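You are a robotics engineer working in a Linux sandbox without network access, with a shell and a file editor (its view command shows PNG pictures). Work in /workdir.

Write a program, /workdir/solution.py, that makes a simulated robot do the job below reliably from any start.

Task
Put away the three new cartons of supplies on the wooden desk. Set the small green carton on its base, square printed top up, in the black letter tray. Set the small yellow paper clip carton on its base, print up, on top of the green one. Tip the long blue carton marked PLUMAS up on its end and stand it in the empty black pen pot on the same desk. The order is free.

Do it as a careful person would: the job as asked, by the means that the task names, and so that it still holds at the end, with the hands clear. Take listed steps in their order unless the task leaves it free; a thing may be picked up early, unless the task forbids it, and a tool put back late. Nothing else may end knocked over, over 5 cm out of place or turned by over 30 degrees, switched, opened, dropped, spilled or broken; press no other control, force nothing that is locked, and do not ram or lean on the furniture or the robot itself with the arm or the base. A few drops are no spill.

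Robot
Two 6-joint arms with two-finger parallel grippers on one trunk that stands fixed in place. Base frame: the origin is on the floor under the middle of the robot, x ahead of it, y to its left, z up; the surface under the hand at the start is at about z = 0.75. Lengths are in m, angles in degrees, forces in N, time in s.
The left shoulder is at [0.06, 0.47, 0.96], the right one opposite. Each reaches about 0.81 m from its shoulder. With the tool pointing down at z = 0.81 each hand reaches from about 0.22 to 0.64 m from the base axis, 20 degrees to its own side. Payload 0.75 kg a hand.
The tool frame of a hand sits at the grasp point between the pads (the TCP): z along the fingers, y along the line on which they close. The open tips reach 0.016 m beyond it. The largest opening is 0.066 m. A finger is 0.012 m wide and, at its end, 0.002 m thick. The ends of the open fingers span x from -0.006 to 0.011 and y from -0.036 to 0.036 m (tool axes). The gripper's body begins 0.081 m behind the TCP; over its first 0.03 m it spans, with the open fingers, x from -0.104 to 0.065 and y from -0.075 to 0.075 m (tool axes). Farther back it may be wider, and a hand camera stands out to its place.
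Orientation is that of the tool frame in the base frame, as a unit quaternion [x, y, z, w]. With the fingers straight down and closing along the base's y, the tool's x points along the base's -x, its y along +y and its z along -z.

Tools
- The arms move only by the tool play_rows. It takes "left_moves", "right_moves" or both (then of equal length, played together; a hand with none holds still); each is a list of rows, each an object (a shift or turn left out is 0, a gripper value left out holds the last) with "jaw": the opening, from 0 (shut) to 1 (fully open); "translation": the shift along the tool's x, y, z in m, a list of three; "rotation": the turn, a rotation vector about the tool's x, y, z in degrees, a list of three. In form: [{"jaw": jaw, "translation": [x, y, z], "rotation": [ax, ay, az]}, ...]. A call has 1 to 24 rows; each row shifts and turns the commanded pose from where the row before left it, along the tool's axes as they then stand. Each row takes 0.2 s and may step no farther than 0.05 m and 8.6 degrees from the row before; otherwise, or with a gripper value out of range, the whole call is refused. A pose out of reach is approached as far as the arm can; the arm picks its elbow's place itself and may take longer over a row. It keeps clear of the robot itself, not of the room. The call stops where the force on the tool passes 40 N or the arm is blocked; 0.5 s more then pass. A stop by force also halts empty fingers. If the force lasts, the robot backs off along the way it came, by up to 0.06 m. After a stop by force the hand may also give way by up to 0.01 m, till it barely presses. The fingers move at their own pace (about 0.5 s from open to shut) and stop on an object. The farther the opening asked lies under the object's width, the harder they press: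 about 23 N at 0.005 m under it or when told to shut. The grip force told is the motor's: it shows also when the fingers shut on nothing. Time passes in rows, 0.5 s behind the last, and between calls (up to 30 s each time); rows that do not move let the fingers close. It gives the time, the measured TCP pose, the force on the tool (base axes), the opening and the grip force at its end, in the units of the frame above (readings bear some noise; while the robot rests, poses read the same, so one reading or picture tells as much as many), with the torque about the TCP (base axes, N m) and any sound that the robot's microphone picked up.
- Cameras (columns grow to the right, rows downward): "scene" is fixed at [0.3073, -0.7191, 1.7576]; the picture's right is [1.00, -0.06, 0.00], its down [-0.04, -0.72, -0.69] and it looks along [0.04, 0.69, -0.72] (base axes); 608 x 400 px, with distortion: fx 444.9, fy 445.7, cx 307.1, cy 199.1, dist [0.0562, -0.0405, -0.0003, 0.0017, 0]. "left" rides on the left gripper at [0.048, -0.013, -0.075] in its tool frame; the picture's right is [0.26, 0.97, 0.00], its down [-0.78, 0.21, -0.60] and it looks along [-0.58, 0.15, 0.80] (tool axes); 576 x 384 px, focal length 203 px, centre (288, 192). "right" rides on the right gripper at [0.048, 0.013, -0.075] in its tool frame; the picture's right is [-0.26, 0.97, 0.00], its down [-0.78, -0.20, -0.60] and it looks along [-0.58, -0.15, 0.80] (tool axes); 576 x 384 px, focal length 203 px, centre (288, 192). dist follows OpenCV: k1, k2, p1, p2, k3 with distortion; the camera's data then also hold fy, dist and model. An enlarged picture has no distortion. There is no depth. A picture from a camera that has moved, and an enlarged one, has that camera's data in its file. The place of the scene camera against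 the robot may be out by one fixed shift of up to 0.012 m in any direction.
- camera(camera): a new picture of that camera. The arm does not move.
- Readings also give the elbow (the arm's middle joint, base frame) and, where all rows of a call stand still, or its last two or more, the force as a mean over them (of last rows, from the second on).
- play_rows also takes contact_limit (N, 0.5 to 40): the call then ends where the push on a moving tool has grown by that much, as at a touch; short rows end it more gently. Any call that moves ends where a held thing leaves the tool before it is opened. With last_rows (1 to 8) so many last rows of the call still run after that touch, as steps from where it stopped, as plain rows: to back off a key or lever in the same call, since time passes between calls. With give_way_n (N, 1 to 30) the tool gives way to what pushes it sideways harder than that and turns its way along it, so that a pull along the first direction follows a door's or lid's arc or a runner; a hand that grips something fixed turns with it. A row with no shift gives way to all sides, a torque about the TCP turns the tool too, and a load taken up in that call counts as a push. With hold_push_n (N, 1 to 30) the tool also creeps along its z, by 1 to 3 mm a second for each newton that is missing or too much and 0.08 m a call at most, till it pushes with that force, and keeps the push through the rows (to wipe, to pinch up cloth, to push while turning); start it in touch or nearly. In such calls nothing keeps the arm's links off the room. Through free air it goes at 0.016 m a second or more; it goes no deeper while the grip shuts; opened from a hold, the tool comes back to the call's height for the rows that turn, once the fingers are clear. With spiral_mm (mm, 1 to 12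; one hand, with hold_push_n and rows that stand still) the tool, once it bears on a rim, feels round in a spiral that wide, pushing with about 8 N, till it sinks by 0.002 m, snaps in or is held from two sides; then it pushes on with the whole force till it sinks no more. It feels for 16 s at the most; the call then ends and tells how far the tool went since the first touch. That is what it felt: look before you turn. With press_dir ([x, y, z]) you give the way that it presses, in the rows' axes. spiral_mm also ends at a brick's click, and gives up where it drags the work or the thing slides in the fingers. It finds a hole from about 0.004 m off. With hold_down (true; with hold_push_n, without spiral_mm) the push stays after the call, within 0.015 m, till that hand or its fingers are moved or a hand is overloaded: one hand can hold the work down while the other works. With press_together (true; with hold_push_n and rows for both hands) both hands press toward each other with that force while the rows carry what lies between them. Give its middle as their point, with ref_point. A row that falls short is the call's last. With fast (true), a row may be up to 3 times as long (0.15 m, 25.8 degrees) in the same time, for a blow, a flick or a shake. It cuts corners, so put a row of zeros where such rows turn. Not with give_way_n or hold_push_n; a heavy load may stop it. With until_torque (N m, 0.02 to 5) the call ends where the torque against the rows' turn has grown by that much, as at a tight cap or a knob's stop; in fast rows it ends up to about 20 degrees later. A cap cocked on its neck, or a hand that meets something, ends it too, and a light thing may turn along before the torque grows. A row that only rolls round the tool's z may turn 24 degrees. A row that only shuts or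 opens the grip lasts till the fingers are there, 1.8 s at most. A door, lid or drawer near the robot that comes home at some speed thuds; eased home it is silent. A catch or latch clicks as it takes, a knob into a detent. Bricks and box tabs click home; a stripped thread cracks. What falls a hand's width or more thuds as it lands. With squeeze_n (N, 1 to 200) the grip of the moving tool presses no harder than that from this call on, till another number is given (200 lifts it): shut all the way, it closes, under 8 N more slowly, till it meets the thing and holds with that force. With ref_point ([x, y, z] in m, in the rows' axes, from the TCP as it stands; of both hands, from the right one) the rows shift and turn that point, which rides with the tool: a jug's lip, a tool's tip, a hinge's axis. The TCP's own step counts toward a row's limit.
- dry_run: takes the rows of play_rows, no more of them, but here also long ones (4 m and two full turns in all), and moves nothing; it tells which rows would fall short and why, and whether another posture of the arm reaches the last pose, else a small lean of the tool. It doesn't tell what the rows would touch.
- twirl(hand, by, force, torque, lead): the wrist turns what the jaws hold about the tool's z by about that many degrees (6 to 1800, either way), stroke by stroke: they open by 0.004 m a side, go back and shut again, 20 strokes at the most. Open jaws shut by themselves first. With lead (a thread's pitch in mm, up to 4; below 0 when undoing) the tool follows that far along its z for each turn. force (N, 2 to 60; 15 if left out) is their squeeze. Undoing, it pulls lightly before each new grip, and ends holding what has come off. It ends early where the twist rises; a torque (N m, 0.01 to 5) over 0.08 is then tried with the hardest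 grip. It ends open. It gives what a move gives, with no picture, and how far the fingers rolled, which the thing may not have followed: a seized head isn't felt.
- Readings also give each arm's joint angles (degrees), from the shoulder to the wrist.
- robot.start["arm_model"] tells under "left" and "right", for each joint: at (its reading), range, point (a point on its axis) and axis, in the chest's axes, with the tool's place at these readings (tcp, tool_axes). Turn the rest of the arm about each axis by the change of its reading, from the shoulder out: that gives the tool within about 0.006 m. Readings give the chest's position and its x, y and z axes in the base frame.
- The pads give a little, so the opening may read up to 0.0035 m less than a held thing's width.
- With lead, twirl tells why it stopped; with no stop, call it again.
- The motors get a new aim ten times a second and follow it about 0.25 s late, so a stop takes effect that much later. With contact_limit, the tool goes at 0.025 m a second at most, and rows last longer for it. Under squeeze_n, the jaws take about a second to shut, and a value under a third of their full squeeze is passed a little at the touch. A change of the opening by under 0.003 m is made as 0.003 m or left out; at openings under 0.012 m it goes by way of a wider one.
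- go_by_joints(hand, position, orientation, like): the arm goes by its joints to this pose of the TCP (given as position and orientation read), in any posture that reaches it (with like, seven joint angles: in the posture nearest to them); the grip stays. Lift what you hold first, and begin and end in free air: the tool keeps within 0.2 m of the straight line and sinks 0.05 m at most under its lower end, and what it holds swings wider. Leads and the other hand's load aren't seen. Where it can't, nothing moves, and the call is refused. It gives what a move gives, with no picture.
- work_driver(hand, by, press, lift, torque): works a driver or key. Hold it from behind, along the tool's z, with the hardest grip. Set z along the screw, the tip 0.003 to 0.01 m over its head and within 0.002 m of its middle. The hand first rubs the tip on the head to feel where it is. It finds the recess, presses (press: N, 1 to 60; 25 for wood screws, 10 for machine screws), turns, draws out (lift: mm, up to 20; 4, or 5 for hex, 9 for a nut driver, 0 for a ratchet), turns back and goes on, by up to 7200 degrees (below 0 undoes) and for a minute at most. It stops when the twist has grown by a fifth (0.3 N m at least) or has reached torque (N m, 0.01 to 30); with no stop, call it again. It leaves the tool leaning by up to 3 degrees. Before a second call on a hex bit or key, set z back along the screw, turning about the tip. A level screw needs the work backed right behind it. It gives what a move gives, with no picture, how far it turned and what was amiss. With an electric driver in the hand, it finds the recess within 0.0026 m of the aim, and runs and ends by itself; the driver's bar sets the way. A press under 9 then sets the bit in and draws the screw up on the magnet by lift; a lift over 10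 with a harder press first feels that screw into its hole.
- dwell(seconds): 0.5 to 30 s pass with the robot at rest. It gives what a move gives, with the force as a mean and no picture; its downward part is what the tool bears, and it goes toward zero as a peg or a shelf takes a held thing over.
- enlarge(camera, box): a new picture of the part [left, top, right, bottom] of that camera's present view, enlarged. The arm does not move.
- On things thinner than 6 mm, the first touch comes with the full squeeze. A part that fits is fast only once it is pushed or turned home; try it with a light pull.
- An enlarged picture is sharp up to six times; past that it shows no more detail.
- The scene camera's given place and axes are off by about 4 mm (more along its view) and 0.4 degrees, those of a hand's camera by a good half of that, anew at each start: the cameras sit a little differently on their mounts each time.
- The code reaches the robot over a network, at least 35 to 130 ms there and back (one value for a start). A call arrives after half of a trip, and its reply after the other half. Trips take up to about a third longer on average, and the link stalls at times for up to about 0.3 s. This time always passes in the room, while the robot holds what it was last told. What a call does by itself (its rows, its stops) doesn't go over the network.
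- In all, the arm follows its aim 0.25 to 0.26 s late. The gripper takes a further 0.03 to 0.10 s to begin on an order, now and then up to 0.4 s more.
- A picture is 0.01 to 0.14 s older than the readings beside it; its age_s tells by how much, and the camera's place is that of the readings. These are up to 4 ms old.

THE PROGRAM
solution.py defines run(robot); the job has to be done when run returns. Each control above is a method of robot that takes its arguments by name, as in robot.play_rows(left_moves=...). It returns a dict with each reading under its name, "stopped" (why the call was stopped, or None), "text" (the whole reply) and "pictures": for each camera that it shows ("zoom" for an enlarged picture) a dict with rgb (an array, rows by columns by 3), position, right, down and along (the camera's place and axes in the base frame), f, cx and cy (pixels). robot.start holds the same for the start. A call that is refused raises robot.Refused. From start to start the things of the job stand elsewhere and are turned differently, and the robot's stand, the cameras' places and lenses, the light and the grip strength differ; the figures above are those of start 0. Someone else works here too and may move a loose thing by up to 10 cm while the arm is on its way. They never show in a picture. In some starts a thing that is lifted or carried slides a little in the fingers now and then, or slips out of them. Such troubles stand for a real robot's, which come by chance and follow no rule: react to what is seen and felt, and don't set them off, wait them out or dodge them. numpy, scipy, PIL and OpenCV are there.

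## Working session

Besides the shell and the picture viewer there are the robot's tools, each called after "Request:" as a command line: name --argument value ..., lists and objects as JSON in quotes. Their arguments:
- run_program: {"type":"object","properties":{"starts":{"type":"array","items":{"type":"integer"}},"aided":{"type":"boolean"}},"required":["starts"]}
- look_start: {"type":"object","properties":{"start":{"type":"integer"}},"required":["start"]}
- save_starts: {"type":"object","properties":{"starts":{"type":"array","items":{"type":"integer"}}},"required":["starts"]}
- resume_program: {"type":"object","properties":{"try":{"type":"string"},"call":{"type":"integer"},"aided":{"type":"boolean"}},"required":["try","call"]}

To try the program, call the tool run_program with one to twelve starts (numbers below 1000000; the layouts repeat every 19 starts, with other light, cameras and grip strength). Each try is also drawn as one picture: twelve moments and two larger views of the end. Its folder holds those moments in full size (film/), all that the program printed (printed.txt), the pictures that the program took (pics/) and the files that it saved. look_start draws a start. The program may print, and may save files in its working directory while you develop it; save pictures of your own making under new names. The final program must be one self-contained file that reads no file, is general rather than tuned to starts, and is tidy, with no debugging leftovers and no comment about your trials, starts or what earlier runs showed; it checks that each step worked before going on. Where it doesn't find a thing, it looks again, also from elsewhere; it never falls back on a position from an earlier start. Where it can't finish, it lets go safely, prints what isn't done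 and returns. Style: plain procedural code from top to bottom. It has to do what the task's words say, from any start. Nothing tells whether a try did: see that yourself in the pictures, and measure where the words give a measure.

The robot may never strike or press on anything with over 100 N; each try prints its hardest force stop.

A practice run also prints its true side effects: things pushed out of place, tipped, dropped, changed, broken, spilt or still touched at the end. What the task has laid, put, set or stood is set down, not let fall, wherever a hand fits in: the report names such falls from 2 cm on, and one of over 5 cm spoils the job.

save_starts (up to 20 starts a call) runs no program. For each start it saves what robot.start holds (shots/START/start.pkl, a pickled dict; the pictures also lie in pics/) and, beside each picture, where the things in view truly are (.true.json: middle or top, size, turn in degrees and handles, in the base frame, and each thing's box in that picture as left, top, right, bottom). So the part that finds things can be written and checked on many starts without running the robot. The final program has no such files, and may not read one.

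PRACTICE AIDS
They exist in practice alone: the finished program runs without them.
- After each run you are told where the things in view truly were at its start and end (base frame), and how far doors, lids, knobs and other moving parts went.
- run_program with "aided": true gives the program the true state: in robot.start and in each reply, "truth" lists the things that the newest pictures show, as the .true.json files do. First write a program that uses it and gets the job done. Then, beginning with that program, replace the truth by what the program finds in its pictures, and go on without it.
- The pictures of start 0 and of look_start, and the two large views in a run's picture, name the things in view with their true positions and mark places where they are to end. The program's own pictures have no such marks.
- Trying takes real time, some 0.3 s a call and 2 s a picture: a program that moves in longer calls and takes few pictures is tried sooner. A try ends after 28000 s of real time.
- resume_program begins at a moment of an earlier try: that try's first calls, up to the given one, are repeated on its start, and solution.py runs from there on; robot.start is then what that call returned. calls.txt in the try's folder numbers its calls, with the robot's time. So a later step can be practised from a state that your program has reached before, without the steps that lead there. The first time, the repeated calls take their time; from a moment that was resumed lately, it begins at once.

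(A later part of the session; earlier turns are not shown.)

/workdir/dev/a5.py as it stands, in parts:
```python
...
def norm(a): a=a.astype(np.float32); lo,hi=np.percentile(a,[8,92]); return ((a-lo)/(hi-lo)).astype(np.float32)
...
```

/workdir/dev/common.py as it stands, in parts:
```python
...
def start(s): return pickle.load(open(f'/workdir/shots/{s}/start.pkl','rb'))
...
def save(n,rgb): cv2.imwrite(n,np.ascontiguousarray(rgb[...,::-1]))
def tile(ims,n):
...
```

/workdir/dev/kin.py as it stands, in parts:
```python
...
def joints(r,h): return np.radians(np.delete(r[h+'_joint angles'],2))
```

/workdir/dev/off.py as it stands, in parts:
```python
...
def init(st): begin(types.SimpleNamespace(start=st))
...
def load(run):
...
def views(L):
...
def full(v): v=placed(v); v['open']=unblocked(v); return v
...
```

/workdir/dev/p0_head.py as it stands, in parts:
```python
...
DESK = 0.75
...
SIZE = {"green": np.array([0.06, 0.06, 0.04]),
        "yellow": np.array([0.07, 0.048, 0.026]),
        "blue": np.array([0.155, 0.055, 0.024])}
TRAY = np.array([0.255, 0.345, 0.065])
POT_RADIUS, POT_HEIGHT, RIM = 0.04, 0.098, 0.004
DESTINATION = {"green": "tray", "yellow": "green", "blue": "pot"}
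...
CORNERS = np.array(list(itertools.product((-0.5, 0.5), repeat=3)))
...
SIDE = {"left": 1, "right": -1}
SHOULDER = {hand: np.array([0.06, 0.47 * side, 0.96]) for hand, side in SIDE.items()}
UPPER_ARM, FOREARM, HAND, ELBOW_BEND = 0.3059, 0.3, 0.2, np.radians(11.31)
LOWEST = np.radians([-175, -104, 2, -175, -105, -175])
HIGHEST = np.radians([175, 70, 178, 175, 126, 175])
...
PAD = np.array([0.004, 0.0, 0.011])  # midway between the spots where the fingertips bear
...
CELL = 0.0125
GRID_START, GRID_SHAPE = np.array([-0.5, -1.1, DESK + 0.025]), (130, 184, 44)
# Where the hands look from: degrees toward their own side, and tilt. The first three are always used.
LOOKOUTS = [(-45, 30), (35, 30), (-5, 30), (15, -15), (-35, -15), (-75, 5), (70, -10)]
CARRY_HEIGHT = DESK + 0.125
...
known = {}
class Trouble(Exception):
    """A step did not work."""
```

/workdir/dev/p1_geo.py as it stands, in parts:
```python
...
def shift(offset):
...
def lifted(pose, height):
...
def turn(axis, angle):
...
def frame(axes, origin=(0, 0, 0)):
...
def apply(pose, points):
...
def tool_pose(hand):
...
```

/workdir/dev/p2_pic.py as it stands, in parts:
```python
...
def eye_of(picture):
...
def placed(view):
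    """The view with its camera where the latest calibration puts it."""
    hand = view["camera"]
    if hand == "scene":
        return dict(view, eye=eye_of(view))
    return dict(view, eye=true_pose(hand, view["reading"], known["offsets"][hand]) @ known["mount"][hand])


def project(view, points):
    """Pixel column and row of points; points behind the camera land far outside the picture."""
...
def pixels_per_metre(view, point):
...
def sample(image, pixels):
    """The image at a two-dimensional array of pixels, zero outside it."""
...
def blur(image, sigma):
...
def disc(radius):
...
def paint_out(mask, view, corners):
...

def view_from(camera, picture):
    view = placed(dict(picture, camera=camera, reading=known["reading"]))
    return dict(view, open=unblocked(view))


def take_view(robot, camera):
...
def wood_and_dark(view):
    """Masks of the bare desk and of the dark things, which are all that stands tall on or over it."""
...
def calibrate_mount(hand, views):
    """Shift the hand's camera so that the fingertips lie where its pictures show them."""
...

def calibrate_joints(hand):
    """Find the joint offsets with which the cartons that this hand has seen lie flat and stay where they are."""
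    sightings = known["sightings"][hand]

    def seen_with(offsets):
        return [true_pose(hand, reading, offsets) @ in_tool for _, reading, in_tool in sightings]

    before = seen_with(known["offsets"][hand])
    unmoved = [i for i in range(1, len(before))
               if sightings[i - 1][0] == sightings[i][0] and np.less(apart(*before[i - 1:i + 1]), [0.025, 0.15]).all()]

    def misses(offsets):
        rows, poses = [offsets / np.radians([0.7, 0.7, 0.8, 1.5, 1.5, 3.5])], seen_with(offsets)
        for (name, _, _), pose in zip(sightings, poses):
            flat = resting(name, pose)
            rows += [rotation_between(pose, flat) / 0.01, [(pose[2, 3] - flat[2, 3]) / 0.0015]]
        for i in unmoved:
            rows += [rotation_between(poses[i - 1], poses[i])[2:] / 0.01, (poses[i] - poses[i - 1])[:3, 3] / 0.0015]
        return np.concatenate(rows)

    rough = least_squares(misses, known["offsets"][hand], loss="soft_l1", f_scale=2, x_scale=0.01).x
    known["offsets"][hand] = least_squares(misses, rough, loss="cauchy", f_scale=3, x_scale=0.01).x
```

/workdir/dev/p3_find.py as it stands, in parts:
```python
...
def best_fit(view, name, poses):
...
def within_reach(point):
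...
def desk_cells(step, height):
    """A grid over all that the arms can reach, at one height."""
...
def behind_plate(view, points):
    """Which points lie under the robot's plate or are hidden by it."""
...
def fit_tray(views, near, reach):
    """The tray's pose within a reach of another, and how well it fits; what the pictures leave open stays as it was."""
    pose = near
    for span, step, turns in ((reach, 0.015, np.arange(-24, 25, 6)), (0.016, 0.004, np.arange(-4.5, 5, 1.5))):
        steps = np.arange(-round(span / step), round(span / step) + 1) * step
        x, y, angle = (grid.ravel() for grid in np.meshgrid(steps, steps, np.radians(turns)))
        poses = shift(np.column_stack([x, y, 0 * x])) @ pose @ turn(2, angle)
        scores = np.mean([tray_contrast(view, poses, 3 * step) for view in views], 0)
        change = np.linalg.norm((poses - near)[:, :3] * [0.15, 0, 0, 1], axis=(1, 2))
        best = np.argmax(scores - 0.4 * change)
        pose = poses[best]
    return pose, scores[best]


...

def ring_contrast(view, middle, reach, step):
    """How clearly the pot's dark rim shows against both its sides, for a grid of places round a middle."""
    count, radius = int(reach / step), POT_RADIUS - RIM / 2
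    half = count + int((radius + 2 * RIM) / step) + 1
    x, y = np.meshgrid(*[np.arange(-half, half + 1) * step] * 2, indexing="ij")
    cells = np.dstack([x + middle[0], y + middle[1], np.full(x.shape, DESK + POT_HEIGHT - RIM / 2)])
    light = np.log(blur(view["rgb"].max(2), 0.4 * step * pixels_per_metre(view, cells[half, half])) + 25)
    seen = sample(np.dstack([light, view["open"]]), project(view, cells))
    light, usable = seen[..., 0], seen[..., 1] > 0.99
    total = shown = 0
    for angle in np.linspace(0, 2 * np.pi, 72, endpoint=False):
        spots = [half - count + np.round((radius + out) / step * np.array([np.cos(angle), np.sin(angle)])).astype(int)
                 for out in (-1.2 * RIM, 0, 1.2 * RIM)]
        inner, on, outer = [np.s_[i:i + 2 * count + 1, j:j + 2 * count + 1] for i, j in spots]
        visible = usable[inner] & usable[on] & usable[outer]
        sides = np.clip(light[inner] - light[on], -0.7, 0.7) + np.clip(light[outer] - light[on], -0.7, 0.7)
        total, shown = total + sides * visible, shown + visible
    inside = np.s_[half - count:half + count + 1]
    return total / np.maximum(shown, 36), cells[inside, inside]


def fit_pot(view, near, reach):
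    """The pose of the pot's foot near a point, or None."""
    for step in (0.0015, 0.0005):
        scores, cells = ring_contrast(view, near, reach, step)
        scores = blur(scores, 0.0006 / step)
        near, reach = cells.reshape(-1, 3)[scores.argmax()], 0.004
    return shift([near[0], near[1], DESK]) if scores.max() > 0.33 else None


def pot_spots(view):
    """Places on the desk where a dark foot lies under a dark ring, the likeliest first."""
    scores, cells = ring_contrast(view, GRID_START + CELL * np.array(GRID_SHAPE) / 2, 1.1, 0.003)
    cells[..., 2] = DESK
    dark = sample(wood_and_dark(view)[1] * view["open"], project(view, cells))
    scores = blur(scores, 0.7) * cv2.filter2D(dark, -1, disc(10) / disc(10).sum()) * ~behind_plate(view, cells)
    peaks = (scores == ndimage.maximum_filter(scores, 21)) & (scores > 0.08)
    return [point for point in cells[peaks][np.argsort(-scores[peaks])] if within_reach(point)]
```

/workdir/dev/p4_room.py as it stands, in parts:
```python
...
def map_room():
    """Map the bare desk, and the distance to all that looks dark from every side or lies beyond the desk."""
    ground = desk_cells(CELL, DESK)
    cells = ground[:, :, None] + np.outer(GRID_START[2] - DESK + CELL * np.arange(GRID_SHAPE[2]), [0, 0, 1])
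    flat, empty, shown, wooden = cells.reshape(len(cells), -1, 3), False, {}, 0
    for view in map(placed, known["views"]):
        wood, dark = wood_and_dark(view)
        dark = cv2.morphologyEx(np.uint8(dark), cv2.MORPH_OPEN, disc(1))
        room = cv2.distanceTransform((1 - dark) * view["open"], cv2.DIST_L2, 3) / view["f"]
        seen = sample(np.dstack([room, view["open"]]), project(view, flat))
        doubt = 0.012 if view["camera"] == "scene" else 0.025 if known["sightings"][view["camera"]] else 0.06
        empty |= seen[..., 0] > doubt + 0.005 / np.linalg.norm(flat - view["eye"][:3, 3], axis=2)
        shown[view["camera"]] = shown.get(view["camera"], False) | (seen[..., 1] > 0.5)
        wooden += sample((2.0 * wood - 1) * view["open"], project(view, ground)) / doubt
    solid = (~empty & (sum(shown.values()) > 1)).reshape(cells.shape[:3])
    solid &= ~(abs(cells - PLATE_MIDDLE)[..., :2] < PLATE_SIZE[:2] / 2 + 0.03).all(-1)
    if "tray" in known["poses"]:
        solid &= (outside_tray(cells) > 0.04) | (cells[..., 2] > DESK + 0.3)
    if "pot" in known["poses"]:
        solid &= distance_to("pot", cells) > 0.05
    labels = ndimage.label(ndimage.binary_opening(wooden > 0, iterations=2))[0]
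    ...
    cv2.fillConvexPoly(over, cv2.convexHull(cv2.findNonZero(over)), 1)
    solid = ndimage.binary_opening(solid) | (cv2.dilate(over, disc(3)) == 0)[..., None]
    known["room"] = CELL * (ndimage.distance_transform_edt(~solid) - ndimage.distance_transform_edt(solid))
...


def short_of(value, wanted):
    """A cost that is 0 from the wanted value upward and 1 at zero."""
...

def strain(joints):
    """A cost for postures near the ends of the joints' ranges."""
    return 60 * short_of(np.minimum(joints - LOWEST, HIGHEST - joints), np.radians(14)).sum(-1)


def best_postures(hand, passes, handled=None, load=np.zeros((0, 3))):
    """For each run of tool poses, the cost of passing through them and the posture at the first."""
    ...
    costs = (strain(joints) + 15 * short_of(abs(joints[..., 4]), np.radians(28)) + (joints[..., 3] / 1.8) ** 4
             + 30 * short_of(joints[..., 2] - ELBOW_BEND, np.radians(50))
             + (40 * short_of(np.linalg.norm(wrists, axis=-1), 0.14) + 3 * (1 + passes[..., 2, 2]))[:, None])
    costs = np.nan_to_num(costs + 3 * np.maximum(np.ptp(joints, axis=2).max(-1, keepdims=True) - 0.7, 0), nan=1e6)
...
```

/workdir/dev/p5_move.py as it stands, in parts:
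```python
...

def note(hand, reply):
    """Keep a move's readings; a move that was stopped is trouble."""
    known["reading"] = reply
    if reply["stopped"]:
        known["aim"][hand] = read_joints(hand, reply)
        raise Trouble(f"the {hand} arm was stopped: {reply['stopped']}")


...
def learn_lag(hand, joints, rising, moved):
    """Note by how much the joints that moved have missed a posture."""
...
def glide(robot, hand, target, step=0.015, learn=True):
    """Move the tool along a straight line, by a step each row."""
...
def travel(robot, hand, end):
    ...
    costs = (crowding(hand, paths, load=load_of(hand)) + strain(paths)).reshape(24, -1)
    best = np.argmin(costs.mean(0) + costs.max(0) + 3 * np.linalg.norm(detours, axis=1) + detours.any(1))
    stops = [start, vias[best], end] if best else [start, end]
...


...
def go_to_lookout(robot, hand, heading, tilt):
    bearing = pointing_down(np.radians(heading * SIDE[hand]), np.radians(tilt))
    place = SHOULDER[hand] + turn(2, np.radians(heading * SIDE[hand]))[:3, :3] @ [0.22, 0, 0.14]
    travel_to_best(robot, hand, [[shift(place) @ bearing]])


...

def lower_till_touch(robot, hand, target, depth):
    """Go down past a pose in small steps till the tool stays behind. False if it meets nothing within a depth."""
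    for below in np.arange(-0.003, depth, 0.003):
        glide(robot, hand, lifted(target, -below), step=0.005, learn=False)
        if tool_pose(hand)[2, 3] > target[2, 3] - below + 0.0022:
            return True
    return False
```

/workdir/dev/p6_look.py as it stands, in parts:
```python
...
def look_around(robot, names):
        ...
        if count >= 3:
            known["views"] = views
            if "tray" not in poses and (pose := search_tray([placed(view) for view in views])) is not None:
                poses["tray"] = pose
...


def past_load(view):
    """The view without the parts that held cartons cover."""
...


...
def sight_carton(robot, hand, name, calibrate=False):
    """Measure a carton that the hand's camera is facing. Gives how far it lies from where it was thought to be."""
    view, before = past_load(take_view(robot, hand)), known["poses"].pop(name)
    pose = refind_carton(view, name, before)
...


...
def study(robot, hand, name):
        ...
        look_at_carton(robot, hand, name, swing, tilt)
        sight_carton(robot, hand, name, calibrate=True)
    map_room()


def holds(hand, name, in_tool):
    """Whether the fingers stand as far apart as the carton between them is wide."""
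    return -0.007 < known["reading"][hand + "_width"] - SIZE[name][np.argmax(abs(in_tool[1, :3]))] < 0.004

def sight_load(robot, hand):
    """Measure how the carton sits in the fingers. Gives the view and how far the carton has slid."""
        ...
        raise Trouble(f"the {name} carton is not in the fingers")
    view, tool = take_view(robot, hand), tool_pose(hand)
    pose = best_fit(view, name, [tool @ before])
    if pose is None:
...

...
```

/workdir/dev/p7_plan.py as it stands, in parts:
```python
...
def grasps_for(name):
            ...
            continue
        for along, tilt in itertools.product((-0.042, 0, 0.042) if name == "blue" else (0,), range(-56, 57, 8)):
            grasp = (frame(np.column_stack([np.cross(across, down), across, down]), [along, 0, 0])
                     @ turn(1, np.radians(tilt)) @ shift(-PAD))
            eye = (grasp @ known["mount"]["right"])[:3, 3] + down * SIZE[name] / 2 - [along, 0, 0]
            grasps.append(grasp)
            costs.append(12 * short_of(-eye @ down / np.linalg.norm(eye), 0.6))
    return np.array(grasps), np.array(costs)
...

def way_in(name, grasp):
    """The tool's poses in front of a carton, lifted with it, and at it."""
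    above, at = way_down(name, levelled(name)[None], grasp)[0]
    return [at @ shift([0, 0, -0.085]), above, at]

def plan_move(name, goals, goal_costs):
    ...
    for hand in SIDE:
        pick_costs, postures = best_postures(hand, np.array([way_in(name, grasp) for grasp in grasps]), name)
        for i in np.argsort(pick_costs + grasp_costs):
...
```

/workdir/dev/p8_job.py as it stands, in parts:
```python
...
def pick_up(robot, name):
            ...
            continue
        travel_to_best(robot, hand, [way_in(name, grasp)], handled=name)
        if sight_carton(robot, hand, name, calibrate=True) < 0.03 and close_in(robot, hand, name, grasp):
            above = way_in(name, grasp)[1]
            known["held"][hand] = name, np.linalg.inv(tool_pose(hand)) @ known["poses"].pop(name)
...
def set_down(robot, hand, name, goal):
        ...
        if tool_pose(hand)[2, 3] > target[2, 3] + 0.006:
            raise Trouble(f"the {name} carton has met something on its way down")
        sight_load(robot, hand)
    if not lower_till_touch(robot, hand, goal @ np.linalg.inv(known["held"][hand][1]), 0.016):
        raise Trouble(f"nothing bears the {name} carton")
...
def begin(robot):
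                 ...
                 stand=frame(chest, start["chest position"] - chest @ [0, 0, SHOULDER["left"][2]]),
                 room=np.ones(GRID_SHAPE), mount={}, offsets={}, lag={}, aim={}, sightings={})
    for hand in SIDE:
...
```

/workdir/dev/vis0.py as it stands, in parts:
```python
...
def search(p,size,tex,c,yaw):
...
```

View /workdir/m.png

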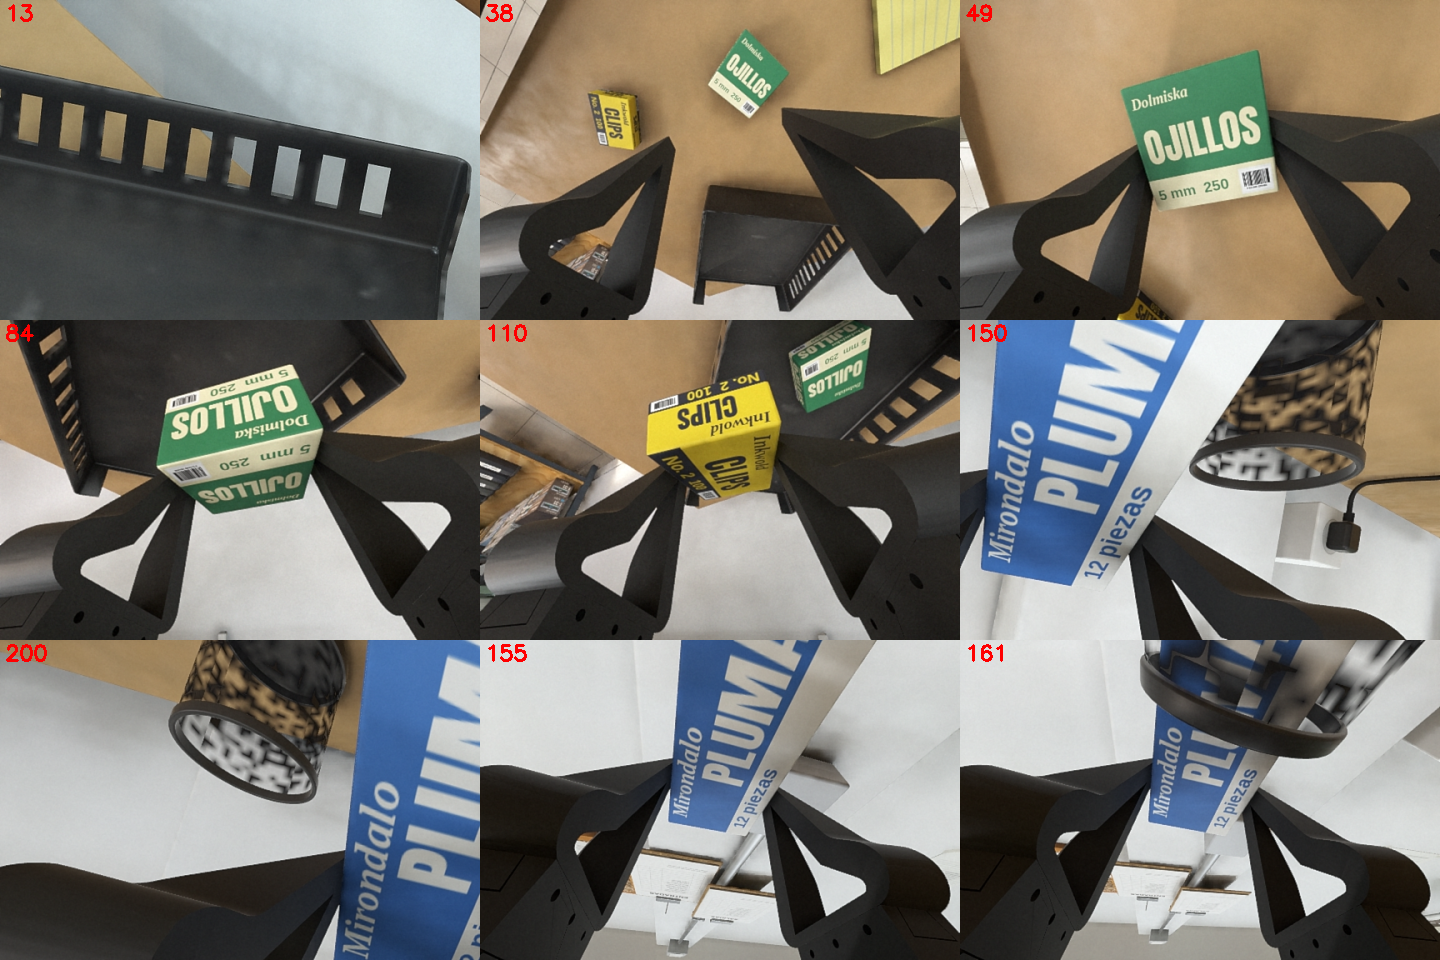

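```bash
cd /workdir/dev; cat > ed.py <<'EOF'
import re
def sub(f,a,b):
    s=open(f).read(); assert s.count(a)==1,(f,a,s.count(a)); open(f,'w').write(s.replace(a,b))
def fn(f,name,new):
    "replace a whole top-level function"
    s=open(f).read(); m=re.search(r'^def '+name+r'\(.*?(?=^def |^# ---|\Z)',s,re.S|re.M); assert m,name
    tail='\n\n' if m.end()==len(s) else '\n\n\n'
    open(f,'w').write(s[:m.start()]+(new.strip('\n')+tail if new.strip() else '')+s[m.end():])
EOF
python3 - <<'EOF'
from ed import *
sub('p0_head.py','POT_RADIUS, POT_HEIGHT, RIM = 0.04, 0.098, 0.004','''POT_RADIUS, POT_HEIGHT = 0.04, 0.098
CIRCLE = np.array([(np.cos(angle), np.sin(angle), 0) for angle in np.radians(np.arange(0, 360, 7.5))])
RIM = CIRCLE * 0.0385 + [0, 0, 0.095]  # the middle line of the pot's solid rim''')
sub('p0_head.py','[(-45, 30), (35, 30), (-5, 30), (15, -15), (-35, -15), (-75, 5), (70, -10)]','[(-45, 10), (40, 10), (-5, 22), (10, -15), (-35, -15), (-75, 5), (75, -10)]')
fn('p3_find.py','ring_contrast','''
def rim_contrast(view, feet, step):
    """For each place of the pot's foot, how clearly its dark rim shows against both sides."""
    light = np.log(blur(view["rgb"].max(2), 0.4 * step * pixels_per_metre(view, feet.mean(0))) + 25)
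    layers, points = np.dstack([light, view["open"]]).astype(np.float32), feet[:, None] + RIM
    across = np.cross(np.cross([0, 0, 1], CIRCLE), points - view["eye"][:3, 3])
    across /= np.linalg.norm(across, axis=2, keepdims=True)
    across *= 0.003 * abs(across[..., 2:]) + 0.0015 * np.linalg.norm(across[..., :2], axis=2, keepdims=True)
    seen = np.array([sample(layers, project(view, points + out * across)) for out in (-1.7, -0.5, 0.5, 1.7)])
    shown = seen[..., 1].min(0) > 0.99
    contrast = np.clip(seen[[0, 3], ..., 0] - seen[1:3, ..., 0].max(0), -0.7, 0.7).sum(0)
    return (contrast * shown).sum(1) / np.maximum(shown.sum(1), len(RIM) / 2)
''')
fn('p3_find.py','fit_pot','''
def fit_pot(view, near, reach):
    """The pose of the pot's foot within a reach of a point, or None."""
    foot = np.array([near[0], near[1], DESK])
    close = np.linalg.norm(foot - view["eye"][:3, 3]) < 0.42
    for span, step, depth in ((reach, 0.0025, 0), (0.004, 0.001, 0.012 * close), (0.001, 0.0003, 0.003 * close)):
        steps, sight = np.arange(-span, span + step / 2, step), foot + RIM.mean(0) - view["eye"][:3, 3]
        x, y, nearer = (grid.reshape(-1, 1) for grid in np.meshgrid(steps, steps, np.unique(np.linspace(-depth, depth, 11))))
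        feet = foot + np.hstack([x, y, 0 * x]) + nearer * sight / np.linalg.norm(sight)
        scores = rim_contrast(view, feet, max(step, 0.002))
        foot = feet[np.argmax(scores - 300 * (feet[:, 2] - DESK) ** 2)]
    return shift([foot[0], foot[1], DESK]) if scores.max() > 0.33 else None
''')
fn('p3_find.py','pot_spots','''
def pot_spots(view):
    """Places where a dark foot stands alone on the desk under a dark ring, the likeliest first."""
    cells = desk_cells(0.004, DESK)
    wood, dark = (sample(mask * view["open"], project(view, cells)) * ~behind_plate(view, cells)
                  for mask in wood_and_dark(view))
    around = disc(17) - np.pad(disc(12), 5)
    scores = cv2.filter2D(dark, -1, disc(8) / disc(8).sum()) ** 2 * cv2.filter2D(wood, -1, around / around.sum())
    likely = scores > max(0.1, np.quantile(scores, 0.98))
    if not likely.any():
        return []
    scores[likely] *= rim_contrast(view, cells[likely], 0.004)
    peaks = likely & (scores == ndimage.maximum_filter(scores * likely, 17)) & (scores > 0.015)
    return [point for point in cells[peaks][np.argsort(-scores[peaks])] if within_reach(point)]
''')
sub('p2_pic.py','eye=eye_of(view))','eye=shift(known["scene_shift"]) @ eye_of(view))')
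fn('p2_pic.py','hide','''
def hide(view, corners):
    """The view without the part that a thing with these corners covers."""
    mask = view["open"].copy()
    paint_out(mask, view, corners)
    return dict(view, open=mask)


def past_load(view):
    for hand, (name, in_tool) in known["held"].items():
        view = hide(view, apply(tool_pose(hand) @ in_tool, CORNERS * (SIZE[name] + 0.003)))
    return view


def past_pot(view):
    if "pot" not in known["poses"] or view["camera"] == "scene":
        return view
    foot = known["poses"]["pot"][:3, 3]
    front = foot + CIRCLE[CIRCLE @ (view["eye"][:3, 3] - foot) > 0] * (POT_RADIUS + 0.002)
    corners = np.vstack([front + [0, 0, height] for height in np.linspace(0, POT_HEIGHT + 0.004, 8)])
    ahead = (corners - view["eye"][:3, 3]) @ view["eye"][:3, 2] > 0.01
    return hide(view, corners[ahead]) if ahead.any() else view
''')
sub('p4_room.py','''        room = cv2.distanceTransform((1 - dark) * view["open"], cv2.DIST_L2, 3) / view["f"]''','''        room = np.minimum(*[cv2.distanceTransform(mask, cv2.DIST_L2, 3) * gain / view["f"]
                            for mask, gain in ((1 - dark * view["open"], 1), (view["open"], 3))])''')
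sub('p4_room.py','''    solid = ndimage.binary_opening(solid) | (cv2.dilate(over, disc(3)) == 0)[..., None]''','''    parts = ndimage.label(ndimage.binary_opening(solid))[0]
    standing = np.isin(parts, parts[..., 1]) | (np.bincount(parts.ravel())[parts] > 0.002 / CELL ** 3)
    solid = (standing & (parts > 0)) | (cv2.dilate(over, disc(3)) == 0)[..., None]''')
fn('p4_room.py','strain','''
def strain(joints):
    """A cost for postures near the ends of the joints' ranges or with the arm nearly straight."""
    return (60 * short_of(np.minimum(joints - LOWEST, HIGHEST - joints), np.radians(12)).sum(-1)
            + 30 * short_of(joints[..., 2] - ELBOW_BEND, np.radians(50)))
''')
sub('p4_room.py','''             + 30 * short_of(joints[..., 2] - ELBOW_BEND, np.radians(50))
             + (40''','''             + (40''')
sub('p5_move.py','''            note(hand, reply)


def travel_to''','''            note(hand, reply)
    learn_lag(hand, end, end > stops[-2], abs(end - stops[-2]) > 0.02)


def travel_to''')
sub('p5_move.py','3 * np.linalg.norm(detours, axis=1) + detours.any(1)','6 * np.linalg.norm(detours, axis=1) + detours.any(1)')
fn('p5_move.py','lower_till_touch','''
def lower_till_touch(robot, hand, target, depth):
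    """Go down past a pose in small steps till the tool stays behind. False if it meets nothing within a depth."""
    behind = []
    for below in np.arange(-0.004, depth, 0.003):
        glide(robot, hand, lifted(target, -below), step=0.005, learn=False)
        behind.append(tool_pose(hand)[2, 3] - target[2, 3] + below)
        if behind[-1] > min(min(behind) + 0.0022, 0.005):
            return True
    return False
''')
sub('p5_move.py','[0.22, 0, 0.14]','[0.22, 0, 0.18]')
fn('p6_look.py','past_load','')
sub('p6_look.py','known["views"] = views\n','known["views"] = views + [view_from(camera, picture, robot.start) for camera, picture in known["lens"].items()]\n')
sub('p2_pic.py','''def view_from(camera, picture):
    view = placed(dict(picture, camera=camera, reading=known["reading"]))''','''def view_from(camera, picture, reading=None):
    view = placed(dict(picture, camera=camera, reading=reading or known["reading"]))''')
sub('p6_look.py','view, before = past_load(take_view(robot, hand)), known','view, before = past_pot(past_load(take_view(robot, hand))), known')
sub('p6_look.py','''        calibrate_joints(hand)
''','''        known["views"].append(view)
        calibrate_joints(hand)
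''')
sub('p6_look.py','''        sight_carton(robot, hand, name, calibrate=True)
    map_room()''','''        sight_carton(robot, hand, name, calibrate=True)
    if name == "green":
        from_afar, from_hand = (fit_tray([placed(view) for view in known["views"] if view["camera"] == camera],
                                         known["poses"]["tray"], 0.045)[0] for camera in ("scene", hand))
        known["scene_shift"] += (from_hand - from_afar)[:3, 3]
        known["poses"]["tray"] = from_hand
    map_room()''')
sub('p6_look.py','view, tool = take_view(robot, hand), tool_pose(hand)\n    pose = best_fit(view,','view, tool = take_view(robot, hand), tool_pose(hand)\n    pose = best_fit(view,')
sub('p3_find.py','scores = np.mean([tray_contrast','scores = np.sum([tray_contrast')
sub('p8_job.py','room=np.ones(GRID_SHAPE),','room=np.ones(GRID_SHAPE), scene_shift=np.zeros(3),')
sub('p8_job.py','''            raise Trouble(f"the {name} carton has met something on its way down")
        sight_load(robot, hand)''','''            raise Trouble(f"the {name} carton has met something on its way down")
        if name != "blue" or height > 0.05:
            sight_load(robot, hand)''')
sub('p7_plan.py','''    return [at @ shift([0, 0, -0.085]), above, at]''','''    return [at @ shift([0, 0, -0.085]), shift((SHOULDER[hand] - at[:3, 3]) * [0.035, 0.035, 0]) @ above, at]''')
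sub('p7_plan.py','def way_in(name, grasp)','def way_in(hand, name, grasp)'); sub('p7_plan.py','[way_in(name, grasp) for','[way_in(hand, name, grasp) for')
sub('p8_job.py','[way_in(name, grasp)]','[way_in(hand, name, grasp)]'); sub('p8_job.py','way_in(name, grasp)[1]','way_in(hand, name, grasp)[1]')
sub('p7_plan.py','''        for along, tilt in itertools.product((-0.042, 0, 0.042) if name == "blue" else (0,), range(-56, 57, 8)):
            grasp = (frame(np.column_stack([np.cross(across, down), across, down]), [along, 0, 0])
                     @ turn(1, np.radians(tilt)) @ shift(-PAD))''','''        for along, tilt, lean in itertools.product((-0.042, 0, 0.042) if name == "blue" else (0,), range(-56, 57, 8),
                                                   (0,) if name == "green" else (0, -10, 10)):
            grasp = (frame(np.column_stack([np.cross(across, down), across, down]), [along, 0, 0] - down * abs(lean) / 3000)
                     @ turn(0, np.radians(lean)) @ turn(1, np.radians(tilt)) @ shift(-PAD))''')
sub('p7_plan.py','np.linalg.norm(eye), 0.6))','np.linalg.norm(eye), 0.6) + abs(lean))')
EOF
python3 build.py wrap.py; python3 t2.py | cut -c1-170 | sed -n '2p;14p'
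cat > tr.sh <<'EOF'
#!/bin/bash
# brief trace of runs
for d in /workdir/runs/$1; do echo "== $d"; python3 - $d <<'PY'
import sys,re
for l in open(sys.argv[1]+'/trace.txt'):
    l=l.rstrip(); k=False
    if re.search('TROUBLE|STOP|REFUSED|plan_move|search_tray|fit_tray|sight_destination|Error|File',l): k=True
    if 'put_away TROUBLE' in l: k=False
    m=re.search(r'sight_carton.* moved (\S+) lk (\S+)',l)
    if m and (float(m[1])>(45 if 'off' in l else 6) or float(m[2])<.88): k=True
    m=re.search(r'slid (\S+) lk (\S+)',l)
    if m and (float(m[1])>5 or float(m[2])<.88): k=True
    m=re.search(r'travel.* miss (\[.*?\])',l)
    if m and max(map(abs,eval(m[1])))>1.3: k=True
    m=re.search(r'glide miss\(tool\) (\[.*?\])',l)
    if m and max(map(abs,eval(m[1])))>6.5: k=True
    if re.search(r'spot \w+ \w+ - ',l): k=True
    if k: print(l[:140].replace('.0,',',').replace('.0]',']').replace(', ',','))
PY
done
EOF
chmod +x tr.sh
```

```text
 1 | g r   3.4 tilt -24->-24 | y r   4.1 tilt  24-> 24 | b l  15.1 tilt   8->-82 [23. 56. 55.  8. 59. 92.][ 13.  59.  63. -50. -34.  41.] 0.8
13 | g r   2.9 tilt  24-> 24 | y r   1.8 tilt  24-> 24 | b l   4.9 tilt   8->-82 [ 21.  51.  66.  -8.  66. -68.][ 22.  58.  64.  37. -29. -31.] 0.7
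```

Request:
run_program --starts '[1,4,8,13]' --aided true

```text
start 1: the program ran to its end; ended at 204 s after 196 calls; force stops 0; side effects: none; picture: runs/008_start1/film.png
truly, at the start (base frame, m): eyelet box middle [0.302, -0.283, 0.77], turned -70.0 degrees; letter tray middle [0.698, -0.33, 0.782], turned 89.0 degrees; paper clip box middle [0.251, -0.515, 0.763], turned 148.0 degrees; pen box middle [0.591, 0.169, 0.762], turned 73.0 degrees; pen pot middle [0.752, 0.212, 0.799], turned -179.0 degrees; notepad middle [0.365, -0.052, 0.754], turned -13.0 degrees; desk phone zero key middle [0.576, -0.089, 0.788], slid to -0.0 (shut 0.0, open 0.002); handset middle [0.633, -0.001, 0.816], turned -103.0 degrees; desk phone nine key middle [0.59, -0.113, 0.794], slid to -0.0 (shut 0.0, open 0.002); computer mouse middle [0.363, 0.299, 0.769], turned -101.0 degrees; desk phone middle [0.625, -0.065, 0.793], turned -103.0 degrees
truly, at the end (base frame, m): eyelet box middle [0.628, -0.353, 0.774], turned 178.0 degrees; letter tray middle [0.698, -0.33, 0.783], turned 89.0 degrees; paper clip box middle [0.629, -0.352, 0.807], turned 72.0 degrees; pen box middle [0.75, 0.212, 0.831], turned -159.0 degrees; pen pot middle [0.752, 0.212, 0.799], turned -179.0 degrees
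truly, parts that move: desk phone zero key slides from 0 (shut) to 2 (open) mm: -0 at the start, -0 to -0 on the way, -0 at the end; desk phone nine key slides from 0 (shut) to 2 (open) mm: -0 at the start, -0 to -0 on the way, -0 at the end; print computer print key slides from 0 (shut) to 3 (open) mm: -0 at the start, -0 to -0 on the way, -0 at the end
Trouble: it found no way there; nothing moved.
Trouble: it found no way there; nothing moved.

start 4: the program ran to its end; ended at 184 s after 164 calls; force stops 0; side effects: none; picture: runs/008_start4/film.png
truly, at the start (base frame, m): eyelet box middle [0.475, -0.285, 0.77], turned -178.0 degrees; letter tray middle [0.733, -0.331, 0.782], turned -123.0 degrees; paper clip box middle [0.37, -0.352, 0.763], turned 70.0 degrees; pen box middle [0.592, 0.356, 0.762], turned -100.0 degrees; pen pot middle [0.707, 0.313, 0.799], turned -105.0 degrees; notepad middle [0.445, 0.099, 0.754], turned -11.0 degrees
truly, at the end (base frame, m): eyelet box middle [0.674, -0.282, 0.774], turned 72.0 degrees; letter tray middle [0.733, -0.331, 0.783], turned -123.0 degrees; paper clip box middle [0.675, -0.28, 0.807], turned 163.0 degrees; pen box middle [0.704, 0.312, 0.831], turned 79.0 degrees; pen pot middle [0.707, 0.313, 0.799], turned -105.0 degrees; computer mouse middle [0.43, 0.449, 0.769], turned -99.0 degrees
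truly, parts that move: desk phone nine key slides from 0 (shut) to 2 (open) mm: -0 at the start, -0 to -0 on the way, -0 at the end; desk phone zero key slides from 0 (shut) to 2 (open) mm: -0 at the start, -0 to -0 on the way, -0 at the end; print computer print key slides from 0 (shut) to 3 (open) mm: -0 at the start, -0 to -0 on the way, -0 at the end; print computer power switch turns from 0 (shut) to 50 (open) degrees: -0 at the start, -0 to -0 on the way, -0 at the end
Trouble: it found no way there; nothing moved.

start 8: the program ran to its end; ended at 164 s after 159 calls; force stops 0; side effects: none; picture: runs/008_start8/film.png
truly, at the start (base frame, m): eyelet box middle [0.457, 0.053, 0.77], turned 58.0 degrees; letter tray middle [0.678, 0.267, 0.782], turned -143.0 degrees; paper clip box middle [0.353, -0.071, 0.763], turned 169.0 degrees; pen box middle [0.176, 0.718, 0.762], turned 13.0 degrees; pen pot middle [0.336, 0.833, 0.799], turned -165.0 degrees; notepad middle [0.185, 0.356, 0.754], turned 29.0 degrees; handset middle [0.351, 0.571, 0.816], turned -61.0 degrees; desk phone zero key middle [0.368, 0.468, 0.788], slid to -0.0 (shut 0.0, open 0.002); desk phone nine key middle [0.394, 0.46, 0.794], slid to -0.0 (shut 0.0, open 0.002); desk phone middle [0.388, 0.519, 0.793], turned -61.0 degrees; computer mouse middle [-0.05, 0.614, 0.769], turned -57.0 degrees
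truly, at the end (base frame, m): eyelet box middle [0.65, 0.283, 0.774], turned 97.0 degrees; letter tray middle [0.678, 0.267, 0.783], turned -143.0 degrees; paper clip box middle [0.653, 0.281, 0.807], turned -172.0 degrees; pen box middle [0.328, 0.057, 0.762], turned -120.0 degrees; pen pot middle [0.336, 0.833, 0.799], turned -165.0 degrees; handset middle [0.351, 0.571, 0.816], turned -61.0 degrees; desk phone zero key middle [0.368, 0.468, 0.788], slid to -0.0 (shut 0.0, open 0.002); desk phone nine key middle [0.394, 0.46, 0.794], slid to -0.0 (shut 0.0, open 0.002); desk phone middle [0.388, 0.519, 0.793], turned -61.0 degrees; notepad middle [0.185, 0.356, 0.754], turned 29.0 degrees
truly, parts that move: desk phone zero key slides from 0 (shut) to 2 (open) mm: -0 at the start, -0 to -0 on the way, -0 at the end; desk phone nine key slides from 0 (shut) to 2 (open) mm: -0 at the start, -0 to -0 on the way, -0 at the end; top desk pedestal drawer slides from 0 (shut) to 405 (open) mm: 0 at the start, 0 to 0 on the way, 0 at the end; middle desk pedestal drawer slides from 0 (shut) to 405 (open) mm: 0 at the start, 0 to 0 on the way, 0 at the end
Trouble: the green carton is not where it was.
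Not done: the blue carton is not put away.

start 13: the program ran to its end; ended at 179 s after 172 calls; force stops 0; side effects: none; picture: runs/008_start13/film.png
truly, at the start (base frame, m): eyelet box middle [0.339, -0.178, 0.77], turned 141.0 degrees; letter tray middle [0.678, -0.319, 0.782], turned -4.0 degrees; paper clip box middle [0.443, -0.314, 0.763], turned -81.0 degrees; pen box middle [0.565, 0.349, 0.762], turned 87.0 degrees; pen pot middle [0.769, 0.249, 0.799], turned -125.0 degrees; notepad middle [0.46, 0.06, 0.754], turned -11.0 degrees
truly, at the end (base frame, m): eyelet box middle [0.664, -0.313, 0.774], turned 161.0 degrees; letter tray middle [0.678, -0.319, 0.783], turned -4.0 degrees; paper clip box middle [0.665, -0.312, 0.807], turned -19.0 degrees; pen box middle [0.33, 0.327, 0.762], turned -91.0 degrees; pen pot middle [0.769, 0.249, 0.799], turned -125.0 degrees; computer mouse middle [0.445, 0.41, 0.769], turned -99.0 degrees
truly, parts that move: print computer print key slides from 0 (shut) to 3 (open) mm: -0 at the start, -0 to -0 on the way, -0 at the end; desk phone zero key slides from 0 (shut) to 2 (open) mm: -0 at the start, -0 to -0 on the way, -0 at the end; desk phone nine key slides from 0 (shut) to 2 (open) mm: -0 at the start, -0 to -0 on the way, -0 at the end
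Trouble: the blue carton has met something on its way down.
Trouble: the pen pot is not where it was.
Not done: the blue carton is not put away.
```

```bash
cd /workdir/dev; ./tr.sh '008*'; cat > t5.py <<'EOF'
from off import *
for run in ('008_start1','008_start4'):
    L=load(run); last=None
    for i,(n,k,r) in enumerate(L):
        if isinstance(r,str): print(run,i,last[k['hand']+'_joint angles'],np.round(k['like']))
        elif 'left_joint angles' in r: last=r
EOF
python3 t5.py
```

```text
== /workdir/runs/008_start1
[9 5s] spot scene blue -  lk 0.99
[13 5s] spot scene pot -  lk 0.99
[26 18s] search_tray [0.718,-0.321,0.75] err [20,9,-32] yaw -0.5
[26 18s] plan_move green cost 24.3 right z [0.53,0,-0.85] x [0.85,0,0.53]
[34 30s] plan_move green cost 10.3 right z [0.53,0,-0.85] x [0.85,0,0.53]
[49 46s] REFUSED go_by_joints it found no way there; nothing moved
[53 50s] sight_load slid 11.8 lk 0.99 w 58.8 F 9.4 pad [-6.1,0.1,2.9] tilt 3.2 err [-3,-4,1] yaw -0.1
[65 65s] plan_move green cost 9.0 right z [0,-0.53,-0.85] x [0,-0.85,0.53]
[82 81s] fit_tray 0.49 moved 1 err [10,-6,-32] yaw -0.5
[90 91s] plan_move yellow cost 4.2 right z [0.64,0,-0.77] x [0.77,0,0.64]
[106 106s] sight_destination moved 1.7 err [0,-4,1] yaw 0.0
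[108 108s] sight_load slid 17.0 lk 0.94 w 47.4 F 11.7 pad [-3.3,-0.2,13.9] tilt 1.6 err [-1,-4,1] yaw -0.1
[120 122s] plan_move blue cost 18.7 left z [-0.14,-0.17,-0.98] x [-0.99,0.02,0.14]
[127 129s] plan_move blue cost 17.8 left z [-0.14,-0.17,-0.98] x [-0.99,0.02,0.14]
[141 145s] travel left [11,41,55,-1,48,1] miss [-0.1,2.9,-0.4,-0.3,-0.4,0.1] at [0.71,0.34,0.93]
[142 145s] sight_destination moved 16.0 err [-0,-6,-49] yaw 179.0
[144 147s] REFUSED go_by_joints it found no way there; nothing moved
[145 148s] glide miss(tool) [6.7,-0.7,1.4] dz -6.8 ang 0.9 F [0,-0,-10]
[150 154s] sight_load slid 12.1 lk 0.96 w 55.9 F 10.9 pad [42.7,0.8,4.9] tilt 6.8 err [-1,-4,-0] yaw -0.0
[161 168s] plan_move blue cost 5.5 left z [-0.28,0,-0.96] x [-0.96,0,0.28]
[176 182s] sight_destination moved 4.1 err [-4,-6,-49] yaw 179.0
[179 185s] sight_load slid 10.3 lk 0.93 w 53.9 F 10.1 pad [42.5,-0.4,3.4] tilt 4.5 err [1,-6,-1] yaw 37.8
[181 187s] sight_load slid 13.1 lk 0.93 w 53.9 F 9.5 pad [42.4,1.4,1.1] tilt 0.4 err [-1,-5,-0] yaw -122.5
[185 190s] sight_load slid 10.2 lk 0.92 w 54.1 F 9.6 pad [46.9,0.7,1.1] tilt 2.2 err [1,-5,1] yaw -1.1
[187 191s] sight_load slid 5.5 lk 0.93 w 53.9 F 9.7 pad [46.9,1.4,-0] tilt 0.9 err [-1,-5,1] yaw 131.0
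== /workdir/runs/008_start13
[9 5s] spot scene blue -  lk -0.19
[23 17s] search_tray [0.681,-0.306,0.75] err [3,13,-32] yaw -0.5 (1.2s)
[23 17s] plan_move green cost 16.7 right z [-0.41,0,-0.91] x [-0.91,0,0.41]
[30 28s] plan_move green cost 14.2 right z [-0.41,0,-0.91] x [-0.91,0,0.41]
[45 46s] sight_load slid 10.2 lk 0.97 w 58.6 F 10.0 pad [-1.7,-0.4,5.5] tilt 3.4 err [-1,-5,3] yaw -0.2
[49 48s] fit_tray 0.84 moved 0 err [7,-2,-32] yaw -0.5
[57 59s] plan_move yellow cost 28.2 right z [0.41,0,-0.91] x [0.91,0,0.41]
[73 75s] sight_destination moved 3.7 err [-1,-3,-0] yaw -1.3
[76 78s] sight_load slid 6.3 lk 0.96 w 47.4 F 9.7 pad [0.6,-0.2,2.6] tilt 1.9 err [0,-4,4] yaw -1.2
[86 91s] plan_move blue cost 6.1 left z [-0.14,0.99,0] x [-0.99,-0.14,0]
[90 94s] sight_carton left blue moved 210.2 lk 0.99 tilt 0.0 z 0.7621 err [0,-1,0] yaw 1.0 off [0,0.1,0.1,0.1,-0,0.3]
[94 98s] plan_move blue cost 5.3 left z [-0.28,0,-0.96] x [-0.96,0,0.28]
[105 110s] sight_load slid 5.2 lk 0.98 w 54.1 F 9.9 pad [41.3,0.4,2.6] tilt 4.2 err [-0,-4,0] yaw 0.9
[109 115s] sight_destination moved 7.1 err [-6,-5,-49] yaw 125.0
[115 120s] glide miss(tool) [-10.9,1.9,-1.8] dz 11.0 ang 0.9 F [5,-2,8]
[119 126s] sight_load slid 9.1 lk 0.99 w 53.8 F 9.9 pad [41.5,0.5,2.3] tilt 5.6 err [-3,-3,-1] yaw 1.2
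[134 143s] plan_move blue cost 5.3 left z [-0.14,0,-0.99] x [-0.99,0,0.14]
[150 158s] spot left pot -  lk 0.99
[154 158s] spot scene pot -  lk 0.99
[154 158s] sight_destination TROUBLE the pen pot is not where it was
[157 162s] sight_load slid 16.6 lk 0.98 w 53.8 F 9.9 pad [45.2,0.8,-0.2] tilt 8.1 err [-4,-1,0] yaw 0.9
== /workdir/runs/008_start4
[22 18s] search_tray [0.738,-0.354,0.75] err [5,-23,-32] yaw -1.5 (1.0s)
[22 18s] plan_move green cost 5.1 right z [0,0.53,-0.85] x [0,0.85,0.53]
[28 28s] plan_move green cost 5.2 right z [0,0.53,-0.85] x [0,0.85,0.53]
[32 33s] sight_carton right green moved 80.9 lk 0.99 tilt 0.6 z 0.7697 err [-5,16,-0] yaw 0.9 off [0,-0.3,-0.3,6.1,1,-1.7]
[32 33s] plan_move green cost 8.5 right z [0,-0.53,-0.85] x [0,-0.85,0.53]
[46 51s] travel right [26,46,55,-24,57,-128] miss [0.1,3.3,-0.5,0.2,0.4,-0.1] at [0.65,-0.26,0.87]
[47 51s] sight_load slid 11.2 lk 0.95 w 58.9 F 11.8 pad [-0.1,-2.9,-1.5] tilt 9.7 err [-8,24,2] yaw 1.8
[50 52s] fit_tray 0.95 moved 0 err [1,30,-32] yaw -0.0
[57 62s] sight_carton right green moved 6.6 lk 1.0 tilt 1.2 z 0.7748 err [-6,24,1] yaw 1.7
[57 62s] plan_move yellow cost 2.7 right z [-0.53,0,-0.85] x [-0.85,0,0.53]
[59 65s] plan_move yellow cost 2.7 right z [-0.53,0,-0.85] x [-0.85,0,0.53]
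[73 79s] sight_destination moved 3.6 err [-6,26,-1] yaw 2.0
[75 81s] sight_load slid 6.0 lk 0.92 w 47.4 F 12.0 pad [-0.4,0.2,0.3] tilt 3.5 err [-6,23,-0] yaw 1.2
[85 94s] plan_move blue cost 4.5 left z [0.14,0,-0.99] x [0.99,0,0.14]
[92 102s] plan_move blue cost 5.1 left z [0.14,0,-0.99] x [0.99,0,0.14]
[107 120s] sight_destination moved 23.2 err [11,12,-49] yaw 105.0
[110 123s] sight_load slid 31.7 lk 0.82 w 53.8 F 10.8 pad [-42.7,2.7,12.8] tilt 20.2 err [11,18,1] yaw 103.0
[111 123s] REFUSED go_by_joints it found no way there; nothing moved
[115 128s] sight_load slid 31.4 lk 0.97 w 53.8 F 11.9 pad [-41.8,0.4,2.7] tilt 20.6 err [10,9,-1] yaw 1.4
[129 144s] sight_carton left blue moved 7.0 lk 0.99 tilt 3.4 z 0.7593 err [10,8,-3] yaw 1.7
[131 148s] plan_move blue cost 4.5 left z [0.14,0,-0.99] x [0.99,0,0.14]
[146 163s] sight_destination moved 0.1 err [11,12,-49] yaw 105.0
[149 166s] sight_load slid 11.3 lk 0.94 w 53.8 F 11.4 pad [-41.1,-0.2,0.3] tilt 5.3 err [13,15,3] yaw 76.7
[151 168s] sight_load slid 5.9 lk 0.94 w 53.8 F 11.9 pad [-40.4,0.3,0.7] tilt 2.2 err [14,13,3] yaw -6.2
[153 169s] sight_load slid 8.1 lk 0.91 w 53.8 F 12.0 pad [-41.4,1.1,2.5] tilt 4.8 err [14,14,3] yaw 162.3
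[155 171s] sight_load slid 11.9 lk 0.96 w 53.8 F 11.5 pad [-40,0.3,-0.6] tilt 7.5 err [15,13,4] yaw -5.2
== /workdir/runs/008_start8
[10 11s] spot scene green -  lk 0.0
[11 11s] spot scene yellow -  lk 0.99
[12 11s] spot left yellow -  lk 0.1
[27 24s] search_tray [0.692,0.263,0.75] err [14,-4,-32] yaw -1.0
[27 24s] plan_move green cost 2.7 left z [0,-0.41,-0.91] x [0,0.91,-0.41]
[34 33s] plan_move green cost 2.7 left z [0,-0.41,-0.91] x [0,0.91,-0.41]
[37 37s] spot left green -  lk -0.16
[38 37s] spot scene green -  lk -0.16
[38 37s] sight_carton TROUBLE the green carton is not where it was
[46 44s] plan_move green cost 2.6 left z [0,-0.41,-0.91] x [0,0.91,-0.41]
[61 58s] sight_load slid 9.6 lk 0.98 w 58.7 F 12.3 pad [0.1,-0.8,5.6] tilt 2.7 err [-2,1,0] yaw 0.0
[64 60s] fit_tray 0.61 moved 6 err [10,4,-32] yaw -1.0
[71 69s] plan_move yellow cost 1.5 left z [-0.41,0,-0.91] x [0.91,0,-0.41]
[87 84s] sight_destination moved 2.2 err [-2,1,3] yaw 0.4
[99 98s] plan_move blue cost inf None
[99 98s] plan_move blue cost 9.4 left z [0,0,-1] x [1,0,0]
[117 118s] sight_load slid 11.1 lk 0.98 w 53.9 F 12.2 pad [3.3,0.3,9.9] tilt 1.8 err [-2,1,0] yaw 0.0
[130 131s] plan_move blue cost 158.3 right z [0.14,-0.17,-0.98] x [-0.99,-0.02,-0.14]
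[130 131s] plan_move blue cost 4.5 left z [0,0,-1] x [-1,0,0]
008_start1 49 [46.9, 13.4, 0.0, 55.2, -1.2, 56.9, -16.2] [-3. 47.  0. 53. 33. 80. 89.]
008_start1 144 [12.4, 45.2, 0.0, 58.1, -38.5, 10.5, 34.5] [ 14.  46.   0.  62. -74. -28.  67.]
008_start4 111 [12.4, 31.5, 0.0, 91.1, 2.9, -22.0, 1.3] [  9.  38.   0.  94. -10. -54.   6.]
```

```bash
cd /workdir/dev; grep -h "spot .* pot" ../runs/008*/trace.txt | cut -c1-100; cat >> off.py <<'EOF'
import re
def calib(run,L,upto=10**9):
    "restore calibration from the log without replaying"
    init(L[0][2]); V=views(L)
    for h in SIDE: calibrate_mount(h,[full(v) for i,n,v in V if n=='camera' and v['camera']==h][:3])
    for l in open(glob.glob(f'/workdir/runs/{run}/trace.txt')[-1]):
        m=re.match(r'\[(\d+) .* sight_carton (\w+) .* off (\[.*?\])',l)
        if m and int(m[1])<=upto: known['offsets'][m[2]]=np.radians(eval(m[3])); known['sightings'][m[2]].append(int(m[1]))
    T={t['name']:t for t in L[0][2].get('truth') or []}
    for i,n,v in V: T={**T,**v['truth']}; v['truth']=T
    return V
EOF
cat > t6.py <<'EOF'
from off import *
ims=[]
for run in ('007_start2','008_start1','008_start4','008_start13'):
    L=load(run); V=calib(run,L)
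    for i,n,v in V:
        if n=='enlarge' and v['camera']=='left' and i>60:
            v=full(v); t=np.array(v['truth']['pen pot']['centre']); p=fit_pot(v,t,.045); im=v['rgb'].copy()
            if p is not None:
                for u in project(v,p[:3,3]+RIM): cv2.circle(im,np.round(u).astype(int).tolist(),2,(255,0,0),-1)
            print(run,i,None if p is None else (p[:2,3]-t[:2])*1000, v['eye'][:3,3]-t); ims.append(cv2.resize(im,(432,288),interpolation=cv2.INTER_AREA))
C.save('../m.png',C.tile(ims[:9],3))
EOF
python3 t6.py
```

```text
[13 5s] spot scene pot -  lk 0.99 
[14 5s] spot left pot [0.768, 0.209, 0.75] err [16.0, -3.0, -49.0] yaw 179.0 lk 0.99 
[11 5s] spot scene pot [0.77, 0.244, 0.75] err [1.0, -5.0, -49.0] yaw 125.0 lk 0.98 
[150 158s] spot left pot -  lk 0.99 
[154 158s] spot scene pot -  lk 0.99 
[10 5s] spot scene pot [0.707, 0.305, 0.75] err [-0.0, -8.0, -49.0] yaw 105.0 lk 1.0 
[15 11s] spot scene pot [-0.001, -1.055, 0.75] err [-337.0, -1888.0, -49.0] yaw 165.0 lk 0.99 
007_start2 150 [ 1.882 -9.691] [-0.096 -0.175  0.115]
007_start2 200 [ 2.339 -5.848] [-0.192  0.093  0.159]
008_start1 142 [-0.057 -5.288] [-0.126  0.133  0.164]
008_start1 176 [-4.236 -6.029] [-0.213 -0.037  0.167]
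008_start4 107 [10.078 12.675] [-0.187 -0.094  0.178]
008_start4 146 [10.285 11.723] [-0.149 -0.113  0.185]
008_start13 90 None [-0.379  0.065  0.137]
008_start13 109 [-5.646 -4.694] [-0.205  0.089  0.192]
008_start13 149 None [-0.141  0.176  0.138]
```

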